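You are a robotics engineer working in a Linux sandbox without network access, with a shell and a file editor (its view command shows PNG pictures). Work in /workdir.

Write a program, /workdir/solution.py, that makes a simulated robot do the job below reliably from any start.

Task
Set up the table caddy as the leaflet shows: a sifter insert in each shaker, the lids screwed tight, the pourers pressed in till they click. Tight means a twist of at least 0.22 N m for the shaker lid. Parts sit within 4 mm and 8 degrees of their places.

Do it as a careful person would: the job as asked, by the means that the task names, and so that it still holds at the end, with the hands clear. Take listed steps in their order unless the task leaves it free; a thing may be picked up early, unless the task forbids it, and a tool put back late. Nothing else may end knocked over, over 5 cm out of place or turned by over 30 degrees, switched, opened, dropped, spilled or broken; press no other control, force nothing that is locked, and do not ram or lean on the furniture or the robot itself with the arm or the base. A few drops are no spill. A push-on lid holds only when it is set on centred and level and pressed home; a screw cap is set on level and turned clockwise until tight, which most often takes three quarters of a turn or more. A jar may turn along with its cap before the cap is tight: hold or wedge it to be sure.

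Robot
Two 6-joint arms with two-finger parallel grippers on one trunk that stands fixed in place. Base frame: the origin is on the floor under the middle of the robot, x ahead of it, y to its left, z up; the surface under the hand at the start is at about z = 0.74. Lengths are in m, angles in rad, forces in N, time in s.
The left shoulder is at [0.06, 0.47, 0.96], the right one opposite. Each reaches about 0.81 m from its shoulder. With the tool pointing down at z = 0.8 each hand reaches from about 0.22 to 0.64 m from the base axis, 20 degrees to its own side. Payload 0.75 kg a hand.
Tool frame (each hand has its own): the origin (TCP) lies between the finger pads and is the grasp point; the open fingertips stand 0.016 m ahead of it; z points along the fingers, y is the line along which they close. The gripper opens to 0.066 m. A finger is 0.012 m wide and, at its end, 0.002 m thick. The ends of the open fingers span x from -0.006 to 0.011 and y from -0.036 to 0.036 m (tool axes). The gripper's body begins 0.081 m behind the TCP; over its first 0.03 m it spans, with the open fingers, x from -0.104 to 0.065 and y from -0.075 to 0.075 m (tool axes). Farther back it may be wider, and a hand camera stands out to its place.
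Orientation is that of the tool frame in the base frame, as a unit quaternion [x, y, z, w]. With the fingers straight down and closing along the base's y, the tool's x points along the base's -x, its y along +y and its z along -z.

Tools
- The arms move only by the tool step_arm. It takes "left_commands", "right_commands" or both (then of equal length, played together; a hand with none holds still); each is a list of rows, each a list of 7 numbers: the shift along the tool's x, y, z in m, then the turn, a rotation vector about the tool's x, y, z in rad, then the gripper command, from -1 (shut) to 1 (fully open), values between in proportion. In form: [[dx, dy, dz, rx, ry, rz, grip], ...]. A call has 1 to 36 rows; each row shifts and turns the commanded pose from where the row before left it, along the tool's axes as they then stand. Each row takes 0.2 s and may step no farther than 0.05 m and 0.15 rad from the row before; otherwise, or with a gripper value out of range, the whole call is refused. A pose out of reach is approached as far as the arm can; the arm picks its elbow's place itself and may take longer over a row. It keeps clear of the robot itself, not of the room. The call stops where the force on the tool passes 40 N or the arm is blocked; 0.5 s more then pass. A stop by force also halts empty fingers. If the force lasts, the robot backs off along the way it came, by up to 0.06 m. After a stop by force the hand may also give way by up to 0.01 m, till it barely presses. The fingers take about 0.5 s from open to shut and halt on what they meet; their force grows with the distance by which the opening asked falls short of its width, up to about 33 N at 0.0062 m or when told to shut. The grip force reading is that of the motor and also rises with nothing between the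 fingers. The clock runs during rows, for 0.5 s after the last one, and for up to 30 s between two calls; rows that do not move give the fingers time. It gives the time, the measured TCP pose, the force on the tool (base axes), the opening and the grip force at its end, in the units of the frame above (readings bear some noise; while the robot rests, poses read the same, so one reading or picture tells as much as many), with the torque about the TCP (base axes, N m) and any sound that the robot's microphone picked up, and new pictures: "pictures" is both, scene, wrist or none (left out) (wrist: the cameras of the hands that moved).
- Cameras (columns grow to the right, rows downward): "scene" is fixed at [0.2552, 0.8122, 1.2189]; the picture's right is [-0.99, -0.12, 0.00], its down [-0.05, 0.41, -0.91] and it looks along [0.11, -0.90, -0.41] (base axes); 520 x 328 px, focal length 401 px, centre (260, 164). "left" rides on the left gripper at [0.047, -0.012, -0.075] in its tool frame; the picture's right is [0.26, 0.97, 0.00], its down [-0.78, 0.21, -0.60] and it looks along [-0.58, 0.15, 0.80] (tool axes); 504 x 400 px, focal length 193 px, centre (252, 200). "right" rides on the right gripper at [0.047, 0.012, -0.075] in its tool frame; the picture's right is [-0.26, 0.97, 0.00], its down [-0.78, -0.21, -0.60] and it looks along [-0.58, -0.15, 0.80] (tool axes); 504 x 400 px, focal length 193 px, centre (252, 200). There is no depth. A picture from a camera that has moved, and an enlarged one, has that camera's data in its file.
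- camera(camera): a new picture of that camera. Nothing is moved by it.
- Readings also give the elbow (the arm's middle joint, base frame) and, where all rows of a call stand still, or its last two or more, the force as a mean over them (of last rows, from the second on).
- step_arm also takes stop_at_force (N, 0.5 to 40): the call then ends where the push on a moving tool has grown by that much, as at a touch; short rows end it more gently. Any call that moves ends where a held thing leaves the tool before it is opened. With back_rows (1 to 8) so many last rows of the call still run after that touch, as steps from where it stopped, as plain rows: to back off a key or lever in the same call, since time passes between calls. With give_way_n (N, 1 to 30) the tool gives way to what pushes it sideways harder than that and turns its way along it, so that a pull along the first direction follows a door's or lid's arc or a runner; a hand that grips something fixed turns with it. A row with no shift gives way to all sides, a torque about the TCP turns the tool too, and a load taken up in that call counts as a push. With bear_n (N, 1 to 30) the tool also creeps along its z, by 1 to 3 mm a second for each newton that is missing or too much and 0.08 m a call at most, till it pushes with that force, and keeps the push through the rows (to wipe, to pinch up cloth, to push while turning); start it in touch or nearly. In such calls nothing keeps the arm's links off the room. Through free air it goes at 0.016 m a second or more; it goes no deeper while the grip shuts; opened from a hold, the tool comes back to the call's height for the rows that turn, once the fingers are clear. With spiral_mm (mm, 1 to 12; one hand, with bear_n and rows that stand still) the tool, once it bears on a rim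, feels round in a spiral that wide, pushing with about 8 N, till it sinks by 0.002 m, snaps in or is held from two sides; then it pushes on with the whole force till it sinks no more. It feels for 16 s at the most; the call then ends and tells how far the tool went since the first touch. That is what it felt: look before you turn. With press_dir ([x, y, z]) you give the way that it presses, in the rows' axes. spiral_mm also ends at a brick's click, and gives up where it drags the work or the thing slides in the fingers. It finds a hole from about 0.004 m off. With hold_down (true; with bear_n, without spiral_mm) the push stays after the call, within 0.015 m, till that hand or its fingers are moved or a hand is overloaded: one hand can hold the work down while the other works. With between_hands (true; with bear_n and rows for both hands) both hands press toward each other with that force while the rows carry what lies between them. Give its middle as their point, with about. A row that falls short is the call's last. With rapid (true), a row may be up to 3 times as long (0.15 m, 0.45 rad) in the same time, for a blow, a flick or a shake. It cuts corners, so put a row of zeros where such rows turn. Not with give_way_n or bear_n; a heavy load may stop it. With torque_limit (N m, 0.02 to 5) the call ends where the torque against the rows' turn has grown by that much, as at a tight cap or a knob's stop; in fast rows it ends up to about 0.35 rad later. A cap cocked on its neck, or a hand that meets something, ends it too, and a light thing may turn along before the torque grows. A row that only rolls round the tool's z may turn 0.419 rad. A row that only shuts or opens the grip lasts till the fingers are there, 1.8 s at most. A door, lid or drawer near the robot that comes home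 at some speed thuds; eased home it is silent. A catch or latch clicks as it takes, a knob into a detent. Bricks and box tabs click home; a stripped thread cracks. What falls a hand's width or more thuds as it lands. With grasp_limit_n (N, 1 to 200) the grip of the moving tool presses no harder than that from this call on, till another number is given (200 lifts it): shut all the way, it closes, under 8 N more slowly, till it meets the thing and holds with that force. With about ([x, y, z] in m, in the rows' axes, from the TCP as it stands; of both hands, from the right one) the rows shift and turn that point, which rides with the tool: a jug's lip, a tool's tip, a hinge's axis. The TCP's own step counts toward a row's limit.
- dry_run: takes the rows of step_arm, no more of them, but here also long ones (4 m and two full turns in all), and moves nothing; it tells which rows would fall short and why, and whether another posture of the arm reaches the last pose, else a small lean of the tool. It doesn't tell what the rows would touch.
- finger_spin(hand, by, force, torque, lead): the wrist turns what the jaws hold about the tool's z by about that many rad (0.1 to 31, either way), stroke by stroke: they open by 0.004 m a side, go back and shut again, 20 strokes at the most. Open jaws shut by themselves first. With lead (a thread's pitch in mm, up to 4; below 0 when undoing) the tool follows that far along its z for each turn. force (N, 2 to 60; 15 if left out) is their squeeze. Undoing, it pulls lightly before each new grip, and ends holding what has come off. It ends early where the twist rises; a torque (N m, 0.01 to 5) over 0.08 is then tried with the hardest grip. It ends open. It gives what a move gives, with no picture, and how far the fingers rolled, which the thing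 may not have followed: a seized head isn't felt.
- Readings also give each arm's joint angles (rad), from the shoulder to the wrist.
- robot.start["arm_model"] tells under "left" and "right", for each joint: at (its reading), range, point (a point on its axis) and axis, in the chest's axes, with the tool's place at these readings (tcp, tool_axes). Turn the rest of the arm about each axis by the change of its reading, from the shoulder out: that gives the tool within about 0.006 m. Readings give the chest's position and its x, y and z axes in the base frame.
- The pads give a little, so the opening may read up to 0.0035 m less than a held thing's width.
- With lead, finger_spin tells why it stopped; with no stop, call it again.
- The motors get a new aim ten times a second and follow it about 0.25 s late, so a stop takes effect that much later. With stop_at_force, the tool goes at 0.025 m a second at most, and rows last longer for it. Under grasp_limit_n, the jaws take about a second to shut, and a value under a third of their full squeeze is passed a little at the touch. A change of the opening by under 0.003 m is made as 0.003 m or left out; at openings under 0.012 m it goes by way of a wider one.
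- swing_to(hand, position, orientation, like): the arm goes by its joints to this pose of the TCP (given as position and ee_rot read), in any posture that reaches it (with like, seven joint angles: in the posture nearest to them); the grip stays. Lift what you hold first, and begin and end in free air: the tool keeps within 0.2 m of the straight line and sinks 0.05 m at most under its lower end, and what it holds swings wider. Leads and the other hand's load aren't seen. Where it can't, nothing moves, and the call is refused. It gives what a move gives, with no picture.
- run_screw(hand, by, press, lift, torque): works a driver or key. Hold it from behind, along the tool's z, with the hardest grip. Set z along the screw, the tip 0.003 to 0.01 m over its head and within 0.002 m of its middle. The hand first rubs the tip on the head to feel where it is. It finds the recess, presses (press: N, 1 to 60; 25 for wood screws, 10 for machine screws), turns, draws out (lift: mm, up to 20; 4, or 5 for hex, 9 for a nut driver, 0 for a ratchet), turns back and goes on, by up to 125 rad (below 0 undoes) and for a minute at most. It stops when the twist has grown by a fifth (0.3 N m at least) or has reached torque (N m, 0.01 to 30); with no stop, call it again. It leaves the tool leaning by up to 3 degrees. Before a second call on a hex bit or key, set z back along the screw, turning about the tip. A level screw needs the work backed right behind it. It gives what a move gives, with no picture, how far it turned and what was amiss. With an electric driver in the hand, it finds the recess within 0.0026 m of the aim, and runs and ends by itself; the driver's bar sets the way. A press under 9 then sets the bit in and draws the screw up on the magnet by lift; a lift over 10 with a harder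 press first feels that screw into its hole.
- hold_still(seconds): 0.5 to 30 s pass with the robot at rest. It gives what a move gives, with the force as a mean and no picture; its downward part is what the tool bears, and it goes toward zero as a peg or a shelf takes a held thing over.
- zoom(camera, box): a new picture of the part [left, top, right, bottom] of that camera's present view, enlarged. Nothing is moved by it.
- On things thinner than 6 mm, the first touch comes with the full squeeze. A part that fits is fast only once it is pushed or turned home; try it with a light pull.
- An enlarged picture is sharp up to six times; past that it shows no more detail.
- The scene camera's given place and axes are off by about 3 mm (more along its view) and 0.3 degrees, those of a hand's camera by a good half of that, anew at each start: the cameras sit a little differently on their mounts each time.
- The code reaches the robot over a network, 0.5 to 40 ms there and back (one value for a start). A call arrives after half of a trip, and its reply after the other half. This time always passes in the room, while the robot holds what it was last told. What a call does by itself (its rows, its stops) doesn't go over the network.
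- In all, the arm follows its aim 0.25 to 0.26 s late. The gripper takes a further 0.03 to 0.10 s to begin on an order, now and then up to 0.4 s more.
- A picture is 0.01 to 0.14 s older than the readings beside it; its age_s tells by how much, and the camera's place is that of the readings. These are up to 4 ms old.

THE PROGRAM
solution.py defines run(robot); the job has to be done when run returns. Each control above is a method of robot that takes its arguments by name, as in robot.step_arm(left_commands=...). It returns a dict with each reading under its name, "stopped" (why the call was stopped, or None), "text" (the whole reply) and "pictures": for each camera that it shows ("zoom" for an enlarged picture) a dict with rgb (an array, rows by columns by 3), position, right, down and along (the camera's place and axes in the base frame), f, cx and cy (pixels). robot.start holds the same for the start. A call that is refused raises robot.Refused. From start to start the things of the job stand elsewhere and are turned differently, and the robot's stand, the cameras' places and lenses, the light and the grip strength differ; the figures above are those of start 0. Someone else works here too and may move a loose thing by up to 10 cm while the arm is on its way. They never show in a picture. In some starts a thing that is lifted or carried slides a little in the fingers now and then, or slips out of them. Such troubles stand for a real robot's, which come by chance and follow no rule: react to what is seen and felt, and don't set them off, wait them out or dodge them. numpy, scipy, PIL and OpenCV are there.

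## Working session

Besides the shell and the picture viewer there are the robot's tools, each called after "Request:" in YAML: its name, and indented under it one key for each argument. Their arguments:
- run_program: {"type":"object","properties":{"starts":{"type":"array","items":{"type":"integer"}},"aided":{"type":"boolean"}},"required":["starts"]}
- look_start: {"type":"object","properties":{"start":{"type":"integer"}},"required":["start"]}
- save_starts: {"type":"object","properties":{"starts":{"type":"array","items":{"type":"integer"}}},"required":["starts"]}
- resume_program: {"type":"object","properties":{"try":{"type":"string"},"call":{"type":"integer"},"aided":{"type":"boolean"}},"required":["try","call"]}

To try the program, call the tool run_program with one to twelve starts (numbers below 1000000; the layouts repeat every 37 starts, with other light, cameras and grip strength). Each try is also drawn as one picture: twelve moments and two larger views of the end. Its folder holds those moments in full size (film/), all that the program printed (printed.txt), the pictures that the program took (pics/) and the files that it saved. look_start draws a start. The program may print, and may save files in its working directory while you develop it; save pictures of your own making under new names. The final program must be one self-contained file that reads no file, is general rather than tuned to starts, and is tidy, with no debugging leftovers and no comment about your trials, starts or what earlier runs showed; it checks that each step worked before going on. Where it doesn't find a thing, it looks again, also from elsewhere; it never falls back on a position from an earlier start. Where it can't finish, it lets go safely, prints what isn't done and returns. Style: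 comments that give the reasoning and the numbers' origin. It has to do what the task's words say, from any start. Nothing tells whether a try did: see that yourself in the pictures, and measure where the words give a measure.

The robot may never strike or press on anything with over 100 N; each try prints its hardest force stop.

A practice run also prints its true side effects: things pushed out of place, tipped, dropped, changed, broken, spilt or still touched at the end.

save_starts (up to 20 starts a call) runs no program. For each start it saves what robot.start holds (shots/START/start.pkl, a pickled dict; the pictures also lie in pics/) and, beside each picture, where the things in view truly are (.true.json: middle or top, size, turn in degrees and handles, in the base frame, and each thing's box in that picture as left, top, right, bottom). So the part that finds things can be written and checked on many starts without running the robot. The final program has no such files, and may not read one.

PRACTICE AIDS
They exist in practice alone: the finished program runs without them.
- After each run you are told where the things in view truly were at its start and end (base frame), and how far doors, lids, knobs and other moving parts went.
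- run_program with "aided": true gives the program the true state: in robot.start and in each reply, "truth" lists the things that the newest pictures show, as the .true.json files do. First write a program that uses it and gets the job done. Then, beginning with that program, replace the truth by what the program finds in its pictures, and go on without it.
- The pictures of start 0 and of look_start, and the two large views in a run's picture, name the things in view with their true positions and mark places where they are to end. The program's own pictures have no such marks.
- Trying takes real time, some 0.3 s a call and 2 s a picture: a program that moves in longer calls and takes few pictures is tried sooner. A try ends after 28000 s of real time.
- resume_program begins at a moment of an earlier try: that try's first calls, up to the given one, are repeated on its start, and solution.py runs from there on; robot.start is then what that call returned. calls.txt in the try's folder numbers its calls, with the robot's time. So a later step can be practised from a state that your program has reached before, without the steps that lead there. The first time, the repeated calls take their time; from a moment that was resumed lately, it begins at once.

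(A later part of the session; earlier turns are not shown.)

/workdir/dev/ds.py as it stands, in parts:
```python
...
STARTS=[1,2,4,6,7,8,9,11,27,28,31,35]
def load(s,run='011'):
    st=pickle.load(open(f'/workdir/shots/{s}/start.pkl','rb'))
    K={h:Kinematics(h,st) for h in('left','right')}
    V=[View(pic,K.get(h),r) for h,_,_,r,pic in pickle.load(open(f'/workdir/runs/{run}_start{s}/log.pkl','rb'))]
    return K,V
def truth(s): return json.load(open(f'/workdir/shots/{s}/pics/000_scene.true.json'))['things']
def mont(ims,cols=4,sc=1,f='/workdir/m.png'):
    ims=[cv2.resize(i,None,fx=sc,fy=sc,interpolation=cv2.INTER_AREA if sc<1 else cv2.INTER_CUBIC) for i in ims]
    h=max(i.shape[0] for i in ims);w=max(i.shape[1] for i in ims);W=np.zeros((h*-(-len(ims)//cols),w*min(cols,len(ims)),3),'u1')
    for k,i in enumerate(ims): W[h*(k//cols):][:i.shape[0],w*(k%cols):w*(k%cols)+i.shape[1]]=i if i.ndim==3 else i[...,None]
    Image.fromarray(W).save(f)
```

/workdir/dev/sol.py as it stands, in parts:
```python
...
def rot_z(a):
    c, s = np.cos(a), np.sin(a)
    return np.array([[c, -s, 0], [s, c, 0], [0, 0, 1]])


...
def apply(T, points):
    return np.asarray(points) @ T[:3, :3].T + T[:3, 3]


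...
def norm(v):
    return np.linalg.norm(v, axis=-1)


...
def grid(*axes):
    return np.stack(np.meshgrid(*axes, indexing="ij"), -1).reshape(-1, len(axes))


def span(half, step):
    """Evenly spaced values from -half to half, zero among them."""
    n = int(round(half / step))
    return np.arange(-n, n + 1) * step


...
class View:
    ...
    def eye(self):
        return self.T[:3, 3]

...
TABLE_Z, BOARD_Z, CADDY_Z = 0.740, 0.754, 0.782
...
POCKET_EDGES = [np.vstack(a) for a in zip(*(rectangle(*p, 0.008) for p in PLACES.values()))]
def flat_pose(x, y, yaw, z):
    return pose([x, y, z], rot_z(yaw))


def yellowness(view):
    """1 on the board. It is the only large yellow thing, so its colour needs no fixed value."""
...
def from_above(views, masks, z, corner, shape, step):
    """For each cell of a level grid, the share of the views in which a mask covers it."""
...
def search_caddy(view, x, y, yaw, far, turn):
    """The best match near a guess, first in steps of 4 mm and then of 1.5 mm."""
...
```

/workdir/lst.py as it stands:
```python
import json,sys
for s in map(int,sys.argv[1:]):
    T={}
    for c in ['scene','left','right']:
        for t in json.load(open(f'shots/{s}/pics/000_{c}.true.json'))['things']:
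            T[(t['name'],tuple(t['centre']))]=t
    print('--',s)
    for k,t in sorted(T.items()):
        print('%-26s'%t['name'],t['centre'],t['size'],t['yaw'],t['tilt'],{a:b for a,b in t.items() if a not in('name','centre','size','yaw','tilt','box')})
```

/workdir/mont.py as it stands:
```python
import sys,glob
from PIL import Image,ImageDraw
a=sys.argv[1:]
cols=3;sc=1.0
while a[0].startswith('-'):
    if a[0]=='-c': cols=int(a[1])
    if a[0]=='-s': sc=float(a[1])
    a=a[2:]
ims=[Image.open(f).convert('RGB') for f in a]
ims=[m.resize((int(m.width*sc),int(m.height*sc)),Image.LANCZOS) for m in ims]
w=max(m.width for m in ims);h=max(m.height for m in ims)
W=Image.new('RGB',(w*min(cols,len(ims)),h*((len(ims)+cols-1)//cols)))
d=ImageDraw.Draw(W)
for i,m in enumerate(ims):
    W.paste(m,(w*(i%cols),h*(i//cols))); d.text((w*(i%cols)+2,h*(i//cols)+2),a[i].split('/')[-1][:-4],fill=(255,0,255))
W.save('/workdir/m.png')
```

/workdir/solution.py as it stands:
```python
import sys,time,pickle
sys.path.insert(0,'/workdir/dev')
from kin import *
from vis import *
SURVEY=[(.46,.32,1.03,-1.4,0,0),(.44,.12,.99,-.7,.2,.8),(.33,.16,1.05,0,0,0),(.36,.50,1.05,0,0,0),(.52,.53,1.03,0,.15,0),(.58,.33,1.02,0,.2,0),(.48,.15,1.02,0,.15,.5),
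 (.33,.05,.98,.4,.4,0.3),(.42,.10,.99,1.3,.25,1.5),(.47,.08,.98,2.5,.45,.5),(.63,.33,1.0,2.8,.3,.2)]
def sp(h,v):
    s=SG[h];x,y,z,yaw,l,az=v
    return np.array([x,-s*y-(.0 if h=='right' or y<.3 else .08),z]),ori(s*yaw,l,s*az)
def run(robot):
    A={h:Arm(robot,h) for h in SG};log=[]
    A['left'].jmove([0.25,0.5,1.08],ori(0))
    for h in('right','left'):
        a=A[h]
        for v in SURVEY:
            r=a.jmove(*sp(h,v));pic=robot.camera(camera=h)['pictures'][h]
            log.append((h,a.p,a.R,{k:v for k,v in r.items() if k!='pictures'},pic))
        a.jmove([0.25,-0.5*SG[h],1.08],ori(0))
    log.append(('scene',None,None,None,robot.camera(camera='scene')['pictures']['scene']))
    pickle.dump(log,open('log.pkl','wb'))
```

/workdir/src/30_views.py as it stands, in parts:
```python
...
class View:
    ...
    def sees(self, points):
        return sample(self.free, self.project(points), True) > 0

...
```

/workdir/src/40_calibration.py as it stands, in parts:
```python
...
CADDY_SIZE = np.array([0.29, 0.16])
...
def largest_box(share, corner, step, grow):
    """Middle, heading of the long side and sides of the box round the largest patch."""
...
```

```bash
cd /workdir && cat src/40_calibration.py; cat dev/tcal.py dev/ds.py build.py
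```

```text
# ---------------------------------------------------------------- caddy, board and calibration
# Heights of the table and of the yellow board on it, and the caddy's measures. The caddy's
# frame lies in the middle of its top: x runs along the rows, y from the labels to the back.
TABLE_Z, BOARD_Z, CADDY_Z = 0.740, 0.754, 0.782
CADDY_SIZE = np.array([0.29, 0.16])
# Each place as the leaflet shows it: x, y, length and width of the opening.
PLACES = {
    "chilli flakes": (-0.105, -0.042, 0.0465, 0.0465), "oregano": (-0.035, -0.042, 0.0465, 0.0465),
    "cheese": (0.035, -0.042, 0.0465, 0.0465), "salt": (0.105, -0.042, 0.0465, 0.0465),
    "olive oil": (-0.105, 0.030, 0.0465, 0.0465), "chilli oil": (-0.035, 0.030, 0.0465, 0.0465),
    "vinegar": (0.035, 0.030, 0.0465, 0.0465), "toothpicks": (0.105, 0.020, 0.031, 0.031),
    "card": (0.105, 0.0645, 0.0575, 0.0035),
}
BRIGHTER = np.ones(3) / 3
LESS_YELLOW = np.array([-0.5, -0.5, 1.0])


def rectangle(x, y, length, width, step):
    """Points round a level rectangle, with their outward normals."""
    points, normals = [], []
    for k in range(4):
        n, t = compass(k * np.pi / 2), compass((k + 1) * np.pi / 2)
        half, side = (length / 2, width) if k % 2 == 0 else (width / 2, length)
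        for s in span(max(side / 2 - step * 0.7, 0), step):
            points.append([x, y, 0] + n * half + t * s)
            normals.append(n)
    return np.array(points), np.array(normals)


POCKET_EDGES = [np.vstack(a) for a in zip(*(rectangle(*p, 0.008) for p in PLACES.values()))]


def flat_pose(x, y, yaw, z):
    return pose([x, y, z], rot_z(yaw))


def yellowness(view):
    """1 on the board. It is the only large yellow thing, so its colour needs no fixed value."""
    c = np.log(cv2.GaussianBlur(view.rgb, (0, 0), 1.0).astype(np.float32) + 6)
    warm, red = c[..., 1] - c[..., 2], c[..., 0] - c[..., 1]
    board = (warm > 0.25) & (red < 0.45 * warm) & (red > -0.15 * warm) & (view.free > 0)
    wood = (warm > 0.1) & (red > 0.6 * warm) & (red < 3 * warm) & (red > 0.17) & (view.free > 0)
    return board, wood


def from_above(views, masks, z, corner, shape, step):
    """For each cell of a level grid, the share of the views in which a mask covers it."""
    cells = grid(corner[0] + np.arange(shape[0]) * step, corner[1] + np.arange(shape[1]) * step, [z])
    hits, seen = np.zeros(len(cells)), np.zeros(len(cells))
    for view, mask in zip(views, masks):
        uv = view.project(cells)
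        weight = sample(view.free, uv, True) / norm(cells - view.eye) ** 2
        hits += weight * sample(mask.astype(np.uint8), uv, True)
        seen += weight
    return (hits / (seen + 1)).reshape(shape).astype(np.float32)


def largest_box(share, corner, step, grow):
    """Middle, heading of the long side and sides of the box round the largest patch."""
    mask = cv2.morphologyEx((share > 0.4).astype(np.uint8), cv2.MORPH_OPEN, np.ones((3, 3)))
    mask = cv2.morphologyEx(mask, cv2.MORPH_CLOSE, np.ones((grow, grow)))
    contours = cv2.findContours(mask, cv2.RETR_EXTERNAL, cv2.CHAIN_APPROX_NONE)[0]
    if not contours:
        return None
    corners = cv2.boxPoints(cv2.minAreaRect(max(contours, key=cv2.contourArea)))[:, ::-1] * step
    short, long = sorted([corners[1] - corners[0], corners[2] - corners[1]], key=norm)
    return np.r_[corners.mean(0) + corner, heading(long), norm(long), norm(short)]


def pocket_match(view, caddies):
    """How well the pockets' rims, dark inside, show at each of these caddy poses."""
    points, normals = POCKET_EDGES
    sides = [view.project(np.einsum("kij,nj->kni", caddies[:, :3, :3], points + s * normals)
                          + caddies[:, None, :3, 3]) for s in (0.002, -0.002)]
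    grey = np.log(cv2.GaussianBlur(view.rgb[..., 0], (0, 0), 0.7).astype(np.float32) + 12)
    step = np.clip(sample(grey, sides[0]) - sample(grey, sides[1]), -0.2, 0.2)
    return (step * sample(view.free, sides[0], True) * sample(view.free, sides[1], True)).sum(1)


def search_caddy(view, x, y, yaw, far, turn):
    """The best match near a guess, first in steps of 4 mm and then of 1.5 mm."""
    for shifts, turns in ((span(far, 0.004), span(turn, 0.04)), (span(0.003, 0.0015), span(0.03, 0.015))):
        tries = grid(x + shifts, y + shifts, yaw + turns)
        scores = pocket_match(view, np.array([flat_pose(*t, CADDY_Z) for t in tries]))
        x, y, yaw = tries[scores.argmax()]
    return scores.max(), flat_pose(x, y, yaw, CADDY_Z)


def board_edges(view, board):
    """The board's outline as this view has it: its foot where the side shows, else its top."""
    T = flat_pose(*board[:3], BOARD_Z)
    corners, normals = rectangle(0, 0, 1, 1, 0.025)
    side_shows = ((view.eye - apply(T, corners * [*board[3:], 0])) * (normals @ T[:3, :3].T)).sum(1) > 0
    return corners - np.outer(side_shows, UP) * (BOARD_Z - TABLE_Z), normals @ T[:3, :3].T


def on_board(board, points):
    return apply(flat_pose(*board[:3], BOARD_Z), points * [*board[3:], 1])


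def calibrate(views, kins):
    """Finds caddy and board, and with them the arms' errors, from all the views together.

    Returns the caddy's pose and the board (x, y, heading, length, width), or None."""
    views = [v for v in views if v.kin]
    corner, shape, step = np.array([0.15, -0.8]), (175, 375), 0.004
    boards, woods = zip(*(yellowness(v) for v in views))
    wood = from_above(views, woods, CADDY_Z, corner, shape, step)
    rough = largest_box(wood, corner, step, 5)
    board = largest_box(np.maximum(from_above(views, boards, BOARD_Z, corner, shape, step), wood), corner, step, 15)
    if rough is None or board is None:
        return None

    # Uncalibrated cameras disagree by up to 4 cm, so each view finds the pockets by itself.
    # The slot and the small pocket tell the caddy's two ends apart.
    good = [v for v in views if v.sees(apply(flat_pose(*rough[:3], CADDY_Z), POCKET_EDGES[0])).mean() > 0.6
            and norm(v.eye[:2] - rough[:2]) < 0.27]
    matches = [[search_caddy(v, *rough[:2], rough[2] + flip, 0.04, 0.12) for v in good] for flip in (0, np.pi)]
    flip = int(np.argmax([sum(score for score, _ in m) for m in matches]))
    found = {v: T for v, (score, T) in zip(good, matches[flip]) if score > 8}
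    if any(sum(v.kin is k for v in found) < 2 for k in kins):
        return None

    n = len(Kinematics.SIGMA)
    first = np.r_[np.zeros(2 * n), rough[:2], rough[2] + flip * np.pi, board]
    sigma = np.r_[Kinematics.SIGMA, Kinematics.SIGMA, 0.03, 0.03, 0.1, 0.03, 0.03, 0.1, 0.05, 0.05]

    def unpack(x):
        x = first + x
        return {k: x[i * n:][:n] for i, k in enumerate(kins)}, flat_pose(*x[2 * n:][:3], CADDY_Z), x[-5:]

    def residual(x):
        errors, caddy, board = unpack(x)
        cameras = {v: v.true_pose(errors[v.kin]) for v in views}
        return np.concatenate([
            ((v.project(apply(caddy, p) if pockets else on_board(board, p), cameras[v]) - uv) * normal).sum(1)
            for v, pockets, p, uv, normal in edges])

    x = np.zeros(len(sigma))
    for k, (pocket_reach, board_reach) in enumerate([(3, 0), (4, 14), (3, 6), (2, 3), (2, 2)]):
        edges = []
        errors, caddy, board = unpack(x)
        for v in views:
            if k > 0 or v in found:
                T = caddy if k > 0 else found[v]
                p, out = POCKET_EDGES[0], POCKET_EDGES[1] @ T[:3, :3].T
                uv, normal, strength = v.snap(apply(T, p), out, np.cross(UP, out), pocket_reach, BRIGHTER)
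                ok = (strength > 0.05) & (norm(apply(T, p) - v.eye) < 0.45)
                edges.append((v, True, p[ok], uv[ok], normal[ok]))
            if board_reach:
                p, out = board_edges(v, board)
                uv, normal, strength = v.snap(on_board(board, p), out, np.cross(UP, out), board_reach, LESS_YELLOW)
                ok = (strength > 0.1) & (norm(on_board(board, p) - v.eye) < 0.55)
                edges.append((v, False, p[ok], uv[ok], normal[ok]))
        for scale in ([20, 3, 1] if k == 0 else [pocket_reach / 2.5]):
            x, r, _ = robust_fit(residual, sigma, scale, x)
        errors, caddy, board = unpack(x)
        for kin in kins:
            kin.errors = errors[kin]
        for v in views:
            v.T = v.true_pose()
    return (caddy, board, np.median(abs(r))) if np.median(abs(r)) < 0.7 else None
from ds import *
import time
for s in STARTS:
    K,V=load(s);t=time.time()
    r=calibrate(V,list(K.values()))
    if r is None: print(s,'FAIL');continue
    c,b,m=r;T=truth(s);tr=T[0];cd=[x for x in T if x['name']=='table card'][0]
    print(s,'%.1fs med %.2f'%(time.time()-t,m),(c[:2,3]-tr['centre'][:2])*1e3,'%.1f'%np.degrees(wrap(heading(c[:,0])-np.radians(tr['yaw']))),b-[*cd['centre'][:2],0,0,0],*[k.errors[6:11]*1e3 for k in K.values()])
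    pickle.dump(({h:k.errors for h,k in K.items()},c,b),open(f'cal{s}.pkl','wb'))
import pickle,json,sys
sys.path.insert(0,'/workdir');import build;build.build('dev/sol.py')
from sol import *
from PIL import Image
np.set_printoptions(precision=3,suppress=True,linewidth=200)
STARTS=[1,2,4,6,7,8,9,11,27,28,31,35]
def load(s,run='011'):
    st=pickle.load(open(f'/workdir/shots/{s}/start.pkl','rb'))
    K={h:Kinematics(h,st) for h in('left','right')}
    V=[View(pic,K.get(h),r) for h,_,_,r,pic in pickle.load(open(f'/workdir/runs/{run}_start{s}/log.pkl','rb'))]
    return K,V
def truth(s): return json.load(open(f'/workdir/shots/{s}/pics/000_scene.true.json'))['things']
def mont(ims,cols=4,sc=1,f='/workdir/m.png'):
    ims=[cv2.resize(i,None,fx=sc,fy=sc,interpolation=cv2.INTER_AREA if sc<1 else cv2.INTER_CUBIC) for i in ims]
    h=max(i.shape[0] for i in ims);w=max(i.shape[1] for i in ims);W=np.zeros((h*-(-len(ims)//cols),w*min(cols,len(ims)),3),'u1')
    for k,i in enumerate(ims): W[h*(k//cols):][:i.shape[0],w*(k%cols):w*(k%cols)+i.shape[1]]=i if i.ndim==3 else i[...,None]
    Image.fromarray(W).save(f)
import glob,sys
def build(out='solution.py',extra=''):
    s='\n\n'.join(open(f).read() for f in sorted(glob.glob('/workdir/src/*.py')))
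    if extra: s+='\n\n'+open(extra).read()
    open('/workdir/'+out,'w').write(s)
if __name__=='__main__':
    build('dev/sol.py')
    build('solution.py',sys.argv[1] if len(sys.argv)>1 else '')
```

View /workdir/start0/pics/000_scene.png

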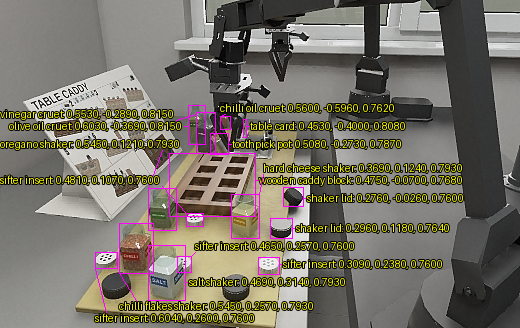

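```bash
cd /workdir && python3 lst.py 0; cat shots/0/pics/000_scene.true.json | head -c 1500; ls runs/009_start0/pics runs/011_start1; cat dev/kin.py
```

```text
-- 0
chilli flakes shaker       [0.545, 0.257, 0.793] [0.045, 0.045, 0.078] -90.0 0 {'foot_top_z': [0.754, 0.832]}
chilli oil cruet           [0.56, -0.596, 0.762] [0.045, 0.045, 0.122] -91.0 90 {'foot_top_z': [0.74, 0.785]}
hard cheese shaker         [0.369, 0.124, 0.793] [0.045, 0.045, 0.078] -110.0 0 {'foot_top_z': [0.754, 0.832]}
olive oil cruet            [0.603, -0.369, 0.815] [0.045, 0.045, 0.122] 180.0 0 {'foot_top_z': [0.754, 0.876]}
oregano shaker             [0.545, 0.121, 0.793] [0.045, 0.045, 0.078] -90.0 0 {'foot_top_z': [0.754, 0.832]}
salt shaker                [0.469, 0.314, 0.793] [0.045, 0.045, 0.078] 168.0 0 {'foot_top_z': [0.754, 0.832]}
shaker lid                 [0.276, -0.026, 0.76] [0.046, 0.046, 0.02] 131.0 31 {'foot_top_z': [0.735, 0.786]}
shaker lid                 [0.296, 0.118, 0.764] [0.046, 0.046, 0.02] -103.0 0 {'foot_top_z': [0.754, 0.774]}
sifter insert              [0.309, 0.238, 0.76] [0.036, 0.036, 0.013] 98.0 0 {'foot_top_z': [0.754, 0.767]}
sifter insert              [0.465, 0.257, 0.76] [0.036, 0.036, 0.013] -90.0 0 {'foot_top_z': [0.754, 0.767]}
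sifter insert              [0.481, 0.107, 0.76] [0.036, 0.036, 0.013] 2.0 0 {'foot_top_z': [0.754, 0.767]}
sifter insert              [0.604, 0.26, 0.76] [0.036, 0.036, 0.013] 99.0 0 {'foot_top_z': [0.754, 0.767]}
table card                 [0.453, -0.4, 0.808] [0.056, 0.002, 0.1] -90.0 2 {'foot_top_z': [0.758, 0.858]}
toothpick pot              [0.508, -0.273, 0.787] [0.03, 0.03, 0.062] -31.0 31 {'foot_top_z': [0.75, 0.825]}
vinegar cruet              [0.553, -0.289, 0.815] [0.045, 0.045, 0.122] 76.0 0 {'foot_top_z': [0.754, 0.876]}
wooden caddy block         [0.475, -0.07, 0.768] [0.29, 0.16, 0.028] -90.0 0 {'foot_top_z': [0.754, 0.782]}
{"time_s": 0.0, "things": [{"name": "wooden caddy block", "centre": [0.475, -0.07, 0.768], "size": [0.29, 0.16, 0.028], "yaw": -90.0, "tilt": 0, "foot_top_z": [0.754, 0.782], "box": [169, 153, 255, 216]}, {"name": "chilli flakes shaker", "centre": [0.545, 0.257, 0.793], "size": [0.045, 0.045, 0.078], "yaw": -90.0, "tilt": 0, "foot_top_z": [0.754, 0.832], "box": [119, 223, 153, 273]}, {"name": "sifter insert", "centre": [0.465, 0.257, 0.76], "size": [0.036, 0.036, 0.013], "yaw": -90.0, "tilt": 0, "foot_top_z": [0.754, 0.767], "box": [177, 256, 191, 272]}, {"name": "oregano shaker", "centre": [0.545, 0.121, 0.793], "size": [0.045, 0.045, 0.078], "yaw": -90.0, "tilt": 0, "foot_top_z": [0.754, 0.832], "box": [148, 188, 176, 230]}, {"name": "sifter insert", "centre": [0.481, 0.107, 0.76], "size": [0.036, 0.036, 0.013], "yaw": 2.0, "tilt": 0, "foot_top_z": [0.754, 0.767], "box": [186, 213, 203, 226]}, {"name": "hard cheese shaker", "centre": [0.369, 0.124, 0.793], "size": [0.045, 0.045, 0.078], "yaw": -110.0, "tilt": 0, "foot_top_z": [0.754, 0.832], "box": [231, 194, 259, 238]}, {"name": "sifter insert", "centre": [0.309, 0.238, 0.76], "size":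 [0.036, 0.036, 0.013], "yaw": 98.0, "tilt": 0, "foot_top_z": [0.754, 0.767], "box": [258, 257, 279, 274]}, {"name": "salt shaker", "centre": [0.469, 0.314, 0.793], "size": [0.045, 0.045, 0.078], "yaw": 168.0, "tilt": 0, "foot_top_z": [0.754, 0.832], "box": [148, 245, 185, 300]}, {"name": "sifter insert", "centre": [0.604, 0.26, 0.76], "size":runs/009_start0/pics:
000_left.json
000_left.png
000_right.json
000_right.png
000_scene.json
000_scene.png
004_right.json
004_right.png
006_zoom.json
006_zoom.png
007_zoom.json
007_zoom.png
008_zoom.json
008_zoom.png
009_zoom.json
009_zoom.png
010_zoom.json
010_zoom.png
011_zoom.json
011_zoom.png
016_right.json
016_right.png
017_zoom.json
017_zoom.png
018_zoom.json
018_zoom.png
022_right.json
022_right.png
023_zoom.json
023_zoom.png
030_left.json
030_left.png
031_zoom.json
031_zoom.png
037_left.json
037_left.png
038_zoom.json
038_zoom.png
039_zoom.json
039_zoom.png

runs/011_start1:
calls.txt
film
film.png
log.pkl
pics
printed.txt
solution.py
import numpy as np
from scipy.spatial.transform import Rotation as Rot
UP=np.array([0,0,1.])
def Rx(a): c,s=np.cos(a),np.sin(a); return np.array([[1,0,0],[0,c,-s],[0,s,c]])
def Ry(a): c,s=np.cos(a),np.sin(a); return np.array([[c,0,s],[0,1,0],[-s,0,c]])
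def Rz(a): c,s=np.cos(a),np.sin(a); return np.array([[c,-s,0],[s,c,0],[0,0,1]])
def rv(R): return Rot.from_matrix(R).as_rotvec()
def ex(v): return Rot.from_rotvec(v).as_matrix()
def wrap(a): return (a+np.pi)%(2*np.pi)-np.pi
C=np.array([[0,0,1.],[0,1,0],[-1,0,0]])
DOWN=np.diag([-1.,1,-1])
L1,L2,L3,BEND=0.3059,0.3,0.1997,np.arctan2(0.06,0.3)
SG={'left':-1,'right':1}
def shoulder(h): return np.array([0.06,-0.47*SG[h],0.9602])
def fk(h,q):
    Z=Rz(q[0]); e=np.pi/2-BEND-q[1]; F=Z@Ry(q[1]+q[2]-np.pi/2)
    el=shoulder(h)+Z@[L1*np.cos(e),0,L1*np.sin(e)]; w=el+F[:,0]*L2
    R=F@Rx(q[3])@Ry(q[4])@Rx(q[5])@C
    return w+R[:,2]*L3,R
def ik(h,p,R,near=None):
    w=p-R[:,2]*L3-shoulder(h); d=np.linalg.norm(w)
    if d>L1+L2-1e-3: return None
    q0=np.arctan2(w[1],w[0]); b=np.arccos((d*d-L1*L1-L2*L2)/(2*L1*L2))
    e=np.arctan2(w[2],np.hypot(*w[:2]))+np.arctan2(L2*np.sin(b),L1+L2*np.cos(b))
    q1=np.pi/2-BEND-e; q2=b+BEND
    M=(Rz(q0)@Ry(q1+q2-np.pi/2)).T@R@C.T
    q4=np.arccos(np.clip(M[0,0],-1,1)); q3=np.arctan2(M[1,0],-M[2,0]); q5=np.arctan2(M[0,1],M[0,2])
    return np.array([q0,q1,q2,q3,q4,q5])
def joints(r,h):
    a=r[h+'_joint angles']; s=SG[h]; return np.array([s*a[0],a[1],a[3],s*a[4],a[5],s*a[6]])
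def pose(r,h): return np.array(r[h+'_position']),Rot.from_quat(r[h+'_ee_rot']).as_matrix()
def ori(yaw,lean=0,az=None):
    "tool down, turned by yaw about up; then its tip leans by lean towards azimuth az"
    az=yaw if az is None else az
    return ex(np.array([np.sin(az),-np.cos(az),0])*lean)@Rz(yaw)@DOWN
class Arm:
    def __init__(s,robot,h):
        s.robot=robot;s.h=h;s.r=robot.start;s.p,s.R=pose(s.r,h);s.grip=1.
    def rows(s,ps):
        out=[]
        for p,R in ps:
            out.append(list(map(float,[*(s.R.T@(p-s.p)),*rv(s.R.T@R),s.grip])));s.p,s.R=p,R
        return out
    def send(s,rows,**k):
        for i in range(0,len(rows),36):
            s.r=s.robot.step_arm(**{s.h+'_commands':rows[i:i+36]},**k)
            if s.r['stopped']: print('STOP',s.r['stopped']);break
        return s.r
    def line(s,p,R=None,v=0.045,w=0.14,**k):
        p=np.array(p,float);R=s.R if R is None else R
        a=rv(s.R.T@R);n=int(max(1,np.ceil(max(np.linalg.norm(p-s.p)/v,np.linalg.norm(a)/w))))
        p0,R0=s.p,s.R
        return s.send(s.rows([(p0+(p-p0)*i/n,R0@ex(a*i/n)) for i in range(1,n+1)]),**k)
    def jmove(s,p,R,**k):
        qa=ik(s.h,s.p,s.R);qb=ik(s.h,np.array(p,float),R)
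        if qb is None: print('no ik',p);return None
        for n in range(1,200):
            ps=[(s.p,s.R)]+[fk(s.h,qa+(qb-qa)*i/n) for i in range(1,n+1)]
            if all(np.linalg.norm(a[0]-b[0])<0.049 and np.linalg.norm(rv(a[1].T@b[1]))<0.148 for a,b in zip(ps,ps[1:])):break
        return s.send(s.rows(ps[1:]),**k)
def camax(h):
    s=SG[h];M=np.array([[-.258*s,.966,0],[-.777,-.208*s,-.595],[-.575,-.154*s,.804]]).T;u,_,v=np.linalg.svd(M);return np.array([.047,.012*s,-.075]),u@v
def lookpose(h,tgt,cam,zmin=.9,seed=0):
    rng=np.random.default_rng(seed);c,M=camax(h);best=None;tgt=np.array(tgt);cam=np.array(cam)
    for i in range(4000):
        R=ori(rng.uniform(-np.pi,np.pi),rng.uniform(0,1.5),rng.uniform(-np.pi,np.pi));p=cam-R@c
        q=ik(h,p,R)
        if q is None or p[2]<zmin or q[2]<0.4 or abs(q[5])>2.9 or abs(q[3])>1.7 or q[4]>2.1 or q[4]<0.15: continue
        X=(tgt-cam)@R@M
        if X[2]<=0: continue
        s=np.linalg.norm(X[:2]/X[2]-[0,-.55])+.05*abs(q[5]-q[0])
        if best is None or s<best[0]:best=(s,p,R)
    return best
```

```bash
cd /workdir && python3 mont.py -c 3 -s 1 runs/009_start0/pics/{004_right,006_zoom,016_right,017_zoom,018_zoom,022_right,023_zoom,030_left,031_zoom,037_left,038_zoom,039_zoom}.png
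```

```text
(no output)
```

View /workdir/m.png

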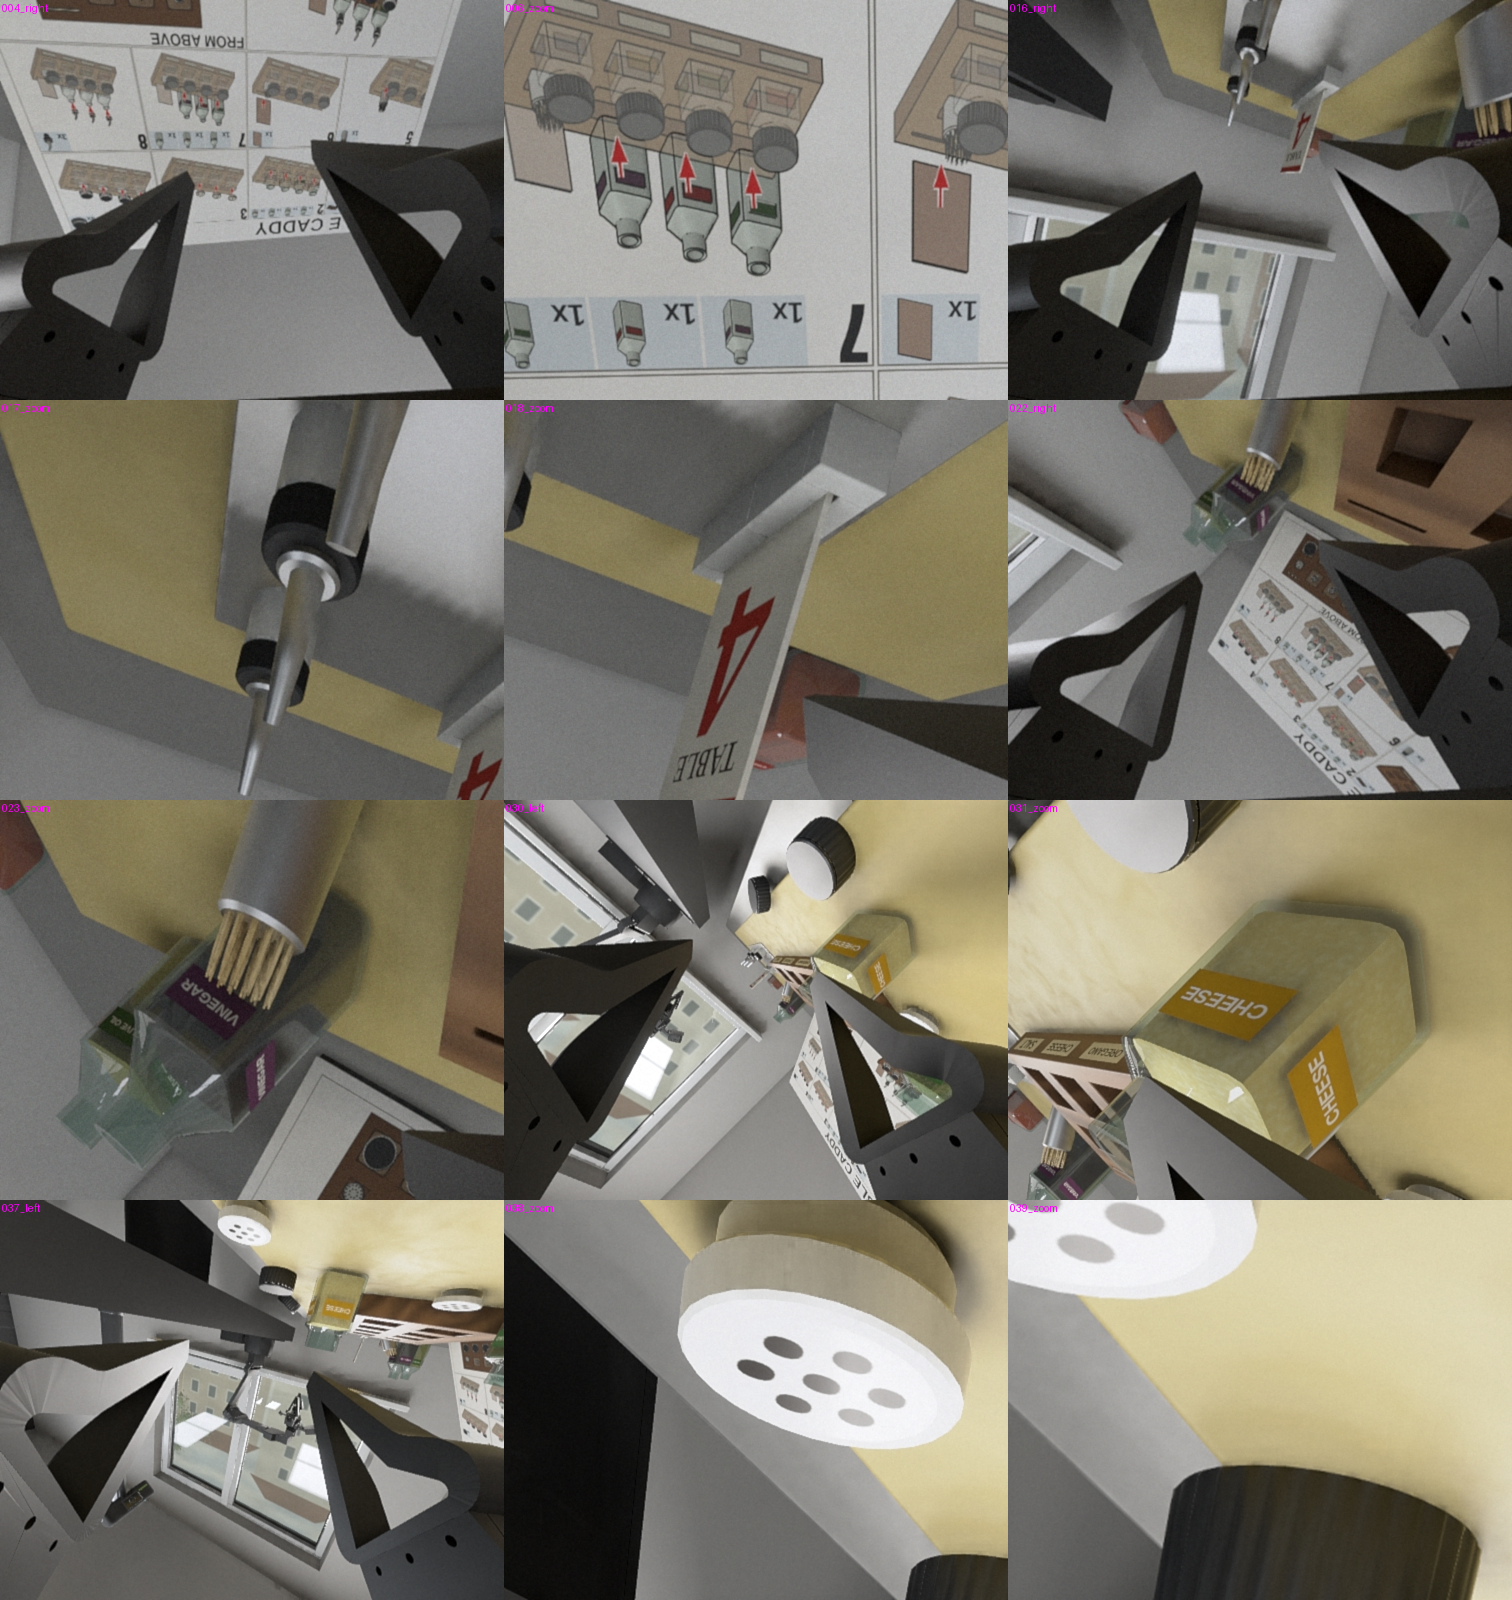

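```bash
cd /workdir/dev && cat > t1.py <<'E'
from ds import *
ims=[]
for s in STARTS:
    K,V=load(s);views=[v for v in V if v.kin]
    corner, shape, step = np.array([0.15, -0.8]), (175, 375), 0.004
    boards, woods = zip(*(yellowness(v) for v in views))
    w=from_above(views, woods, CADDY_Z, corner, shape, step);b=from_above(views, boards, BOARD_Z, corner, shape, step)
    im=np.dstack([w*255,b*255,0*b]).astype('u1')[::-1,::-1].copy();cv2.putText(im,str(s),(5,20),0,.6,(255,255,255));ims.append(im)
mont(ims,3,1.3)
E
python3 t1.py
```

```text
(no output)
```

View /workdir/m.png

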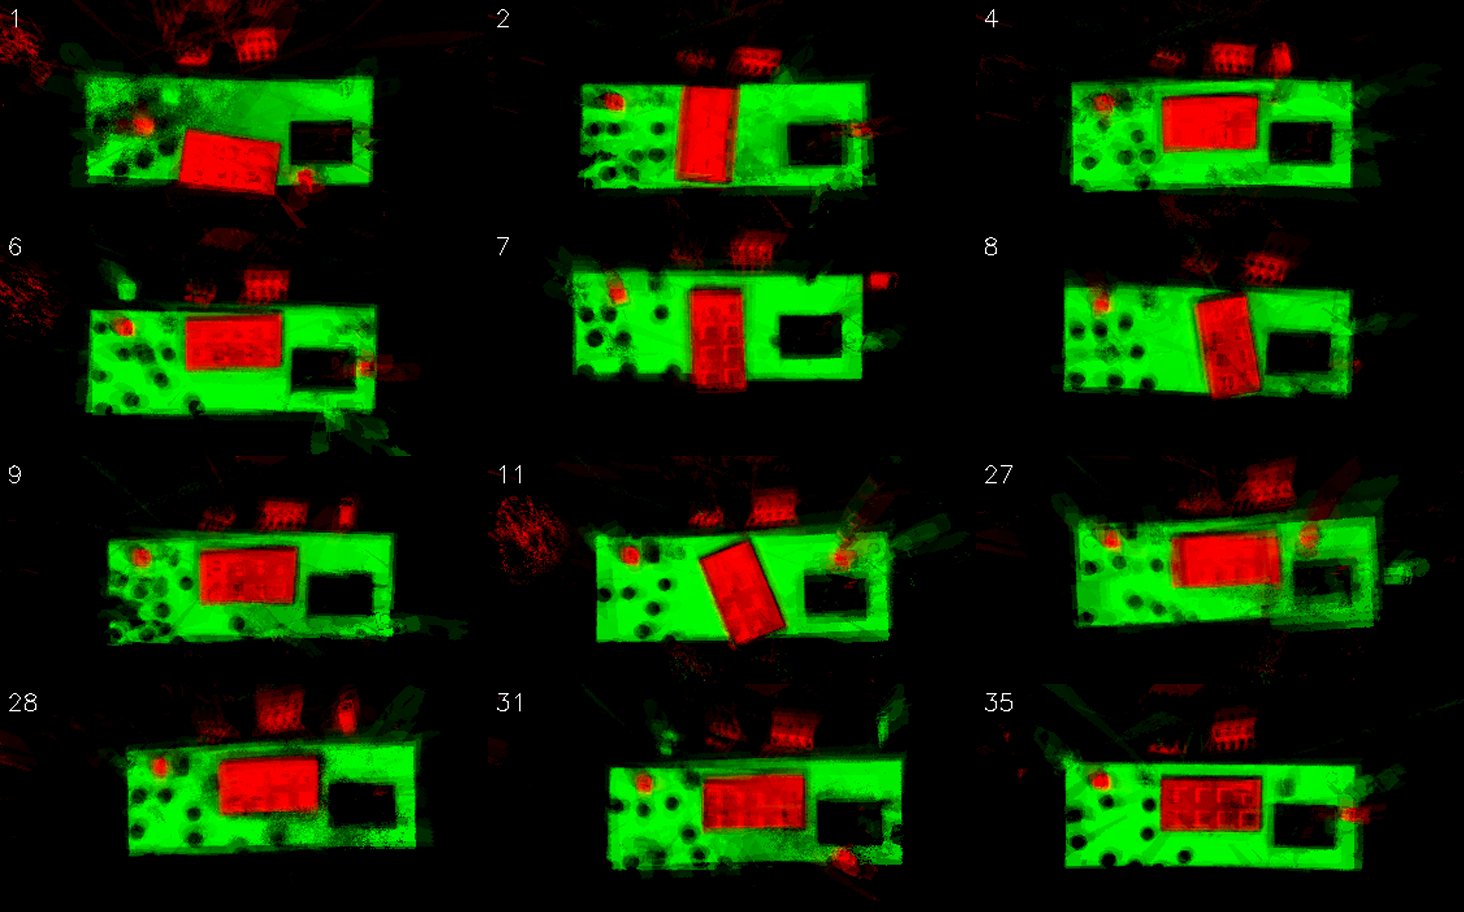

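```bash
cd /workdir && python3 - <<'E'
import re
p='src/40_calibration.py';s=open(p).read()
a=s.index('def largest_box');b=s.index('def pocket_match')
s=s[:a]+'''def best_box(share, corner, step, size, yaws):
    """Middle and heading of the box of this size that holds most of a map's patch."""
    best = (-np.inf,)
    n = int(norm(size) / step) | 1
    cells = grid(span(n // 2, 1), span(n // 2, 1), [0]) * step
    for yaw in yaws:
        box = (abs(cells @ rot_z(yaw))[:, :2] < size / 2).all(1).reshape(n, n).astype(np.float32)
        fit = cv2.filter2D(share - 0.4, -1, box, borderType=cv2.BORDER_CONSTANT)
        i, j = np.unravel_index(fit.argmax(), fit.shape)
        best = max(best, (fit[i, j] / box.sum(), corner[0] + i * step, corner[1] + j * step, yaw))
    return np.array(best[1:]) if best[0] > 0.05 else None


'''+s[b:]
s=s.replace('''    rough = largest_box(wood, corner, step, 5)
    board = largest_box(np.maximum(from_above(views, boards, BOARD_Z, corner, shape, step), wood), corner, step, 15)
    if rough is None or board is None:
        return None
''','''    rough = best_box(wood, corner, step, CADDY_SIZE, span(np.pi / 2, 0.04))
    yellow = from_above(views, boards, BOARD_Z, corner, shape, step)
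    board = best_box(np.maximum(yellow, wood / 2), corner, step, BOARD_SIZE, np.pi / 2 + span(0.15, 0.015))
    if rough is None or board is None:
        return None
    board = np.r_[board, BOARD_SIZE]
''').replace("0.1, 0.05, 0.05]","0.1, 0.01, 0.01]").replace("CADDY_SIZE = np.array([0.29, 0.16])","CADDY_SIZE, BOARD_SIZE = np.array([0.29, 0.16]), np.array([0.88, 0.32])")
open(p,'w').write(s)
E
cd dev && python3 tcal.py
```

```text
1 5.2s med 0.37 [-2.59 -1.53] 0.1 [-0.011  0.328  1.568  0.88   0.319] [-1.801 -8.468  0.687  3.526 -2.35 ] [-3.831  8.694  1.77   2.965 -0.935]
2 6.0s med 0.37 [12.052  2.771] 0.2 [0.005 0.332 1.575 0.882 0.321] [-6.081 26.802  1.076  1.896 -0.544] [ 1.713  9.541  0.972  0.455 -0.616]
4 7.4s med 0.19 [ 2.146 -1.045] -0.1 [-0.006  0.329  1.57   0.881  0.32 ] [-2.363 -9.937 -0.647  1.945  2.678] [ 7.671  1.383 -1.005  0.691 -1.293]
6 6.9s med 0.19 [ 2.53  -3.874] -1.1 [-0.006  0.327  1.562  0.881  0.32 ] [-6.372  1.59   1.155  1.234 -1.604] [-4.18  -0.012 -1.064  0.288 -0.395]
7 7.4s med 0.32 [-0.555 -1.527] -0.1 [-0.008  0.329  1.571  0.881  0.319] [-3.272 22.285  0.525  2.996 -5.599] [ 0.097  2.206 -1.309  4.091  0.499]
8 7.2s med 0.25 [-2.839 -2.139] -0.5 [-0.011  0.328  1.569  0.879  0.319] [4.106 3.113 0.592 0.712 0.83 ] [5.628 5.198 1.132 3.603 0.782]
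9 7.0s med 0.22 [ 0.704 -2.996] -0.4 [-0.007  0.326  1.564  0.881  0.32 ] [ 2.161 -4.61   2.189  2.544 -0.966] [-1.555  4.502 -1.057  2.824 -1.761]
11 6.5s med 0.23 [4.158 1.41 ] -0.2 [-0.003  0.33   1.572  0.883  0.32 ] [0.079 6.066 0.691 0.461 0.322] [ 5.344  7.056  0.083  2.36  -1.167]
27 5.4s med 0.21 [10.015 -0.866] -0.2 [0.003 0.329 1.567 0.878 0.319] [ 7.431 -1.699  0.331  1.325 -2.167] [-1.224 -7.505 -0.644  1.083  0.14 ]
28 FAIL
31 FAIL
35 7.6s med 0.19 [4.061 4.252] 0.6 [-0.003  0.333  1.582  0.879  0.319] [0.724 4.683 0.679 4.696 3.052] [ 4.53   5.018 -0.983  0.26   2.455]
```

```bash
cd /workdir/dev && cat > t1.py <<'E'
from ds import *
for s in (28,31,2):
    K,V=load(s);views=[v for v in V if v.kin]
    corner, shape, step = np.array([0.15, -0.8]), (175, 375), 0.004
    boards, woods = zip(*(yellowness(v) for v in views))
    w=from_above(views, woods, CADDY_Z, corner, shape, step)
    rough = best_box(w, corner, step, CADDY_SIZE, span(np.pi / 2, 0.04));print(rough,truth(s)[0]['centre'])
    for v in views:
        a,b=v.sees(apply(flat_pose(*rough[:3], CADDY_Z), POCKET_EDGES[0])).mean(),norm(v.eye[:2] - rough[:2])
        if a>.4 and b<.4:
            m=[search_caddy(v, *rough[:2], rough[2] + flip, 0.04, 0.12) for flip in (0,np.pi)]
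            print(v.kin.name,'%.2f %.2f'%(a,b),*[('%.1f'%x[0],x[1][:2,3]) for x in m])
E
python3 t1.py
```

```text
[ 0.534 -0.128 -1.56 ] [0.525, -0.12, 0.768]
right 0.97 0.14 ('28.2', array([ 0.537, -0.127])) ('24.1', array([ 0.523, -0.128]))
right 0.73 0.25 ('18.7', array([ 0.545, -0.127])) ('19.0', array([ 0.533, -0.127]))
right 1.00 0.11 ('31.0', array([ 0.538, -0.13 ])) ('26.5', array([ 0.525, -0.13 ]))
right 0.93 0.28 ('16.9', array([ 0.558, -0.114])) ('15.4', array([ 0.546, -0.116]))
right 0.80 0.14 ('24.6', array([ 0.539, -0.121])) ('20.5', array([ 0.525, -0.121]))
right 0.64 0.06 ('21.6', array([ 0.535, -0.118])) ('18.7', array([ 0.523, -0.118]))
right 0.81 0.26 ('18.3', array([ 0.533, -0.136])) ('16.0', array([ 0.522, -0.136]))
left 0.75 0.29 ('19.3', array([ 0.531, -0.132])) ('15.5', array([ 0.518, -0.135]))
left 0.47 0.34 ('14.6', array([ 0.517, -0.11 ])) ('14.6', array([ 0.505, -0.111]))
left 0.96 0.32 ('24.9', array([ 0.529, -0.124])) ('23.5', array([ 0.515, -0.127]))
left 0.74 0.27 ('19.6', array([ 0.527, -0.122])) ('18.1', array([ 0.514, -0.126]))
[ 0.486 -0.124 -1.56 ] [0.475, -0.12, 0.768]
right 0.94 0.09 ('30.0', array([ 0.487, -0.124])) ('25.2', array([ 0.474, -0.124]))
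right 0.74 0.20 ('21.1', array([ 0.492, -0.122])) ('18.9', array([ 0.478, -0.121]))
right 0.93 0.06 ('30.4', array([ 0.487, -0.126])) ('24.6', array([ 0.474, -0.126]))
right 1.00 0.24 ('22.4', array([ 0.498, -0.114])) ('21.2', array([ 0.484, -0.116]))
right 0.72 0.10 ('24.5', array([ 0.486, -0.121])) ('20.9', array([ 0.472, -0.121]))
right 0.64 0.02 ('20.7', array([ 0.483, -0.121])) ('19.4', array([ 0.471, -0.12 ]))
right 0.95 0.29 ('20.3', array([ 0.483, -0.135])) ('17.7', array([ 0.472, -0.138]))
left 0.56 0.34 ('14.8', array([ 0.458, -0.1  ])) ('14.7', array([ 0.446, -0.098]))
left 0.49 0.27 ('12.0', array([ 0.46 , -0.104])) ('10.5', array([ 0.448, -0.104]))
left 0.58 0.30 ('15.0', array([ 0.467, -0.098])) ('16.3', array([ 0.456, -0.096]))
left 1.00 0.30 ('26.6', array([ 0.46 , -0.104])) ('25.5', array([ 0.45 , -0.104]))
left 0.88 0.26 ('23.0', array([ 0.471, -0.096])) ('22.0', array([ 0.459, -0.096]))
[ 0.434  0.032 -0.08 ] [0.45, 0.028, 0.768]
right 0.43 0.13 ('13.3', array([0.438, 0.01 ])) ('12.1', array([ 0.438, -0.002]))
right 0.55 0.23 ('14.6', array([0.437, 0.007])) ('12.3', array([ 0.434, -0.008]))
right 0.49 0.17 ('13.3', array([0.438, 0.01 ])) ('11.9', array([ 0.437, -0.002]))
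right 0.96 0.20 ('21.1', array([0.449, 0.002])) ('19.2', array([ 0.446, -0.011]))
right 0.93 0.20 ('24.7', array([0.441, 0.014])) ('21.2', array([0.44 , 0.002]))
right 0.85 0.17 ('19.3', array([0.445, 0.008])) ('18.0', array([ 0.445, -0.004]))
left 0.70 0.07 ('21.7', array([0.437, 0.031])) ('17.6', array([0.437, 0.02 ]))
left 0.64 0.19 ('19.7', array([0.432, 0.035])) ('14.8', array([0.43 , 0.022]))
left 0.54 0.11 ('17.8', array([0.436, 0.03 ])) ('13.5', array([0.436, 0.019]))
left 0.96 0.18 ('17.4', array([0.437, 0.047])) ('13.9', array([0.43 , 0.035]))
left 1.00 0.13 ('32.4', array([0.437, 0.032])) ('24.7', array([0.437, 0.019]))
left 0.64 0.11 ('21.2', array([0.441, 0.036])) ('15.9', array([0.441, 0.026]))
left 0.97 0.33 ('25.3', array([0.429, 0.02 ])) ('22.7', array([0.428, 0.007]))
```

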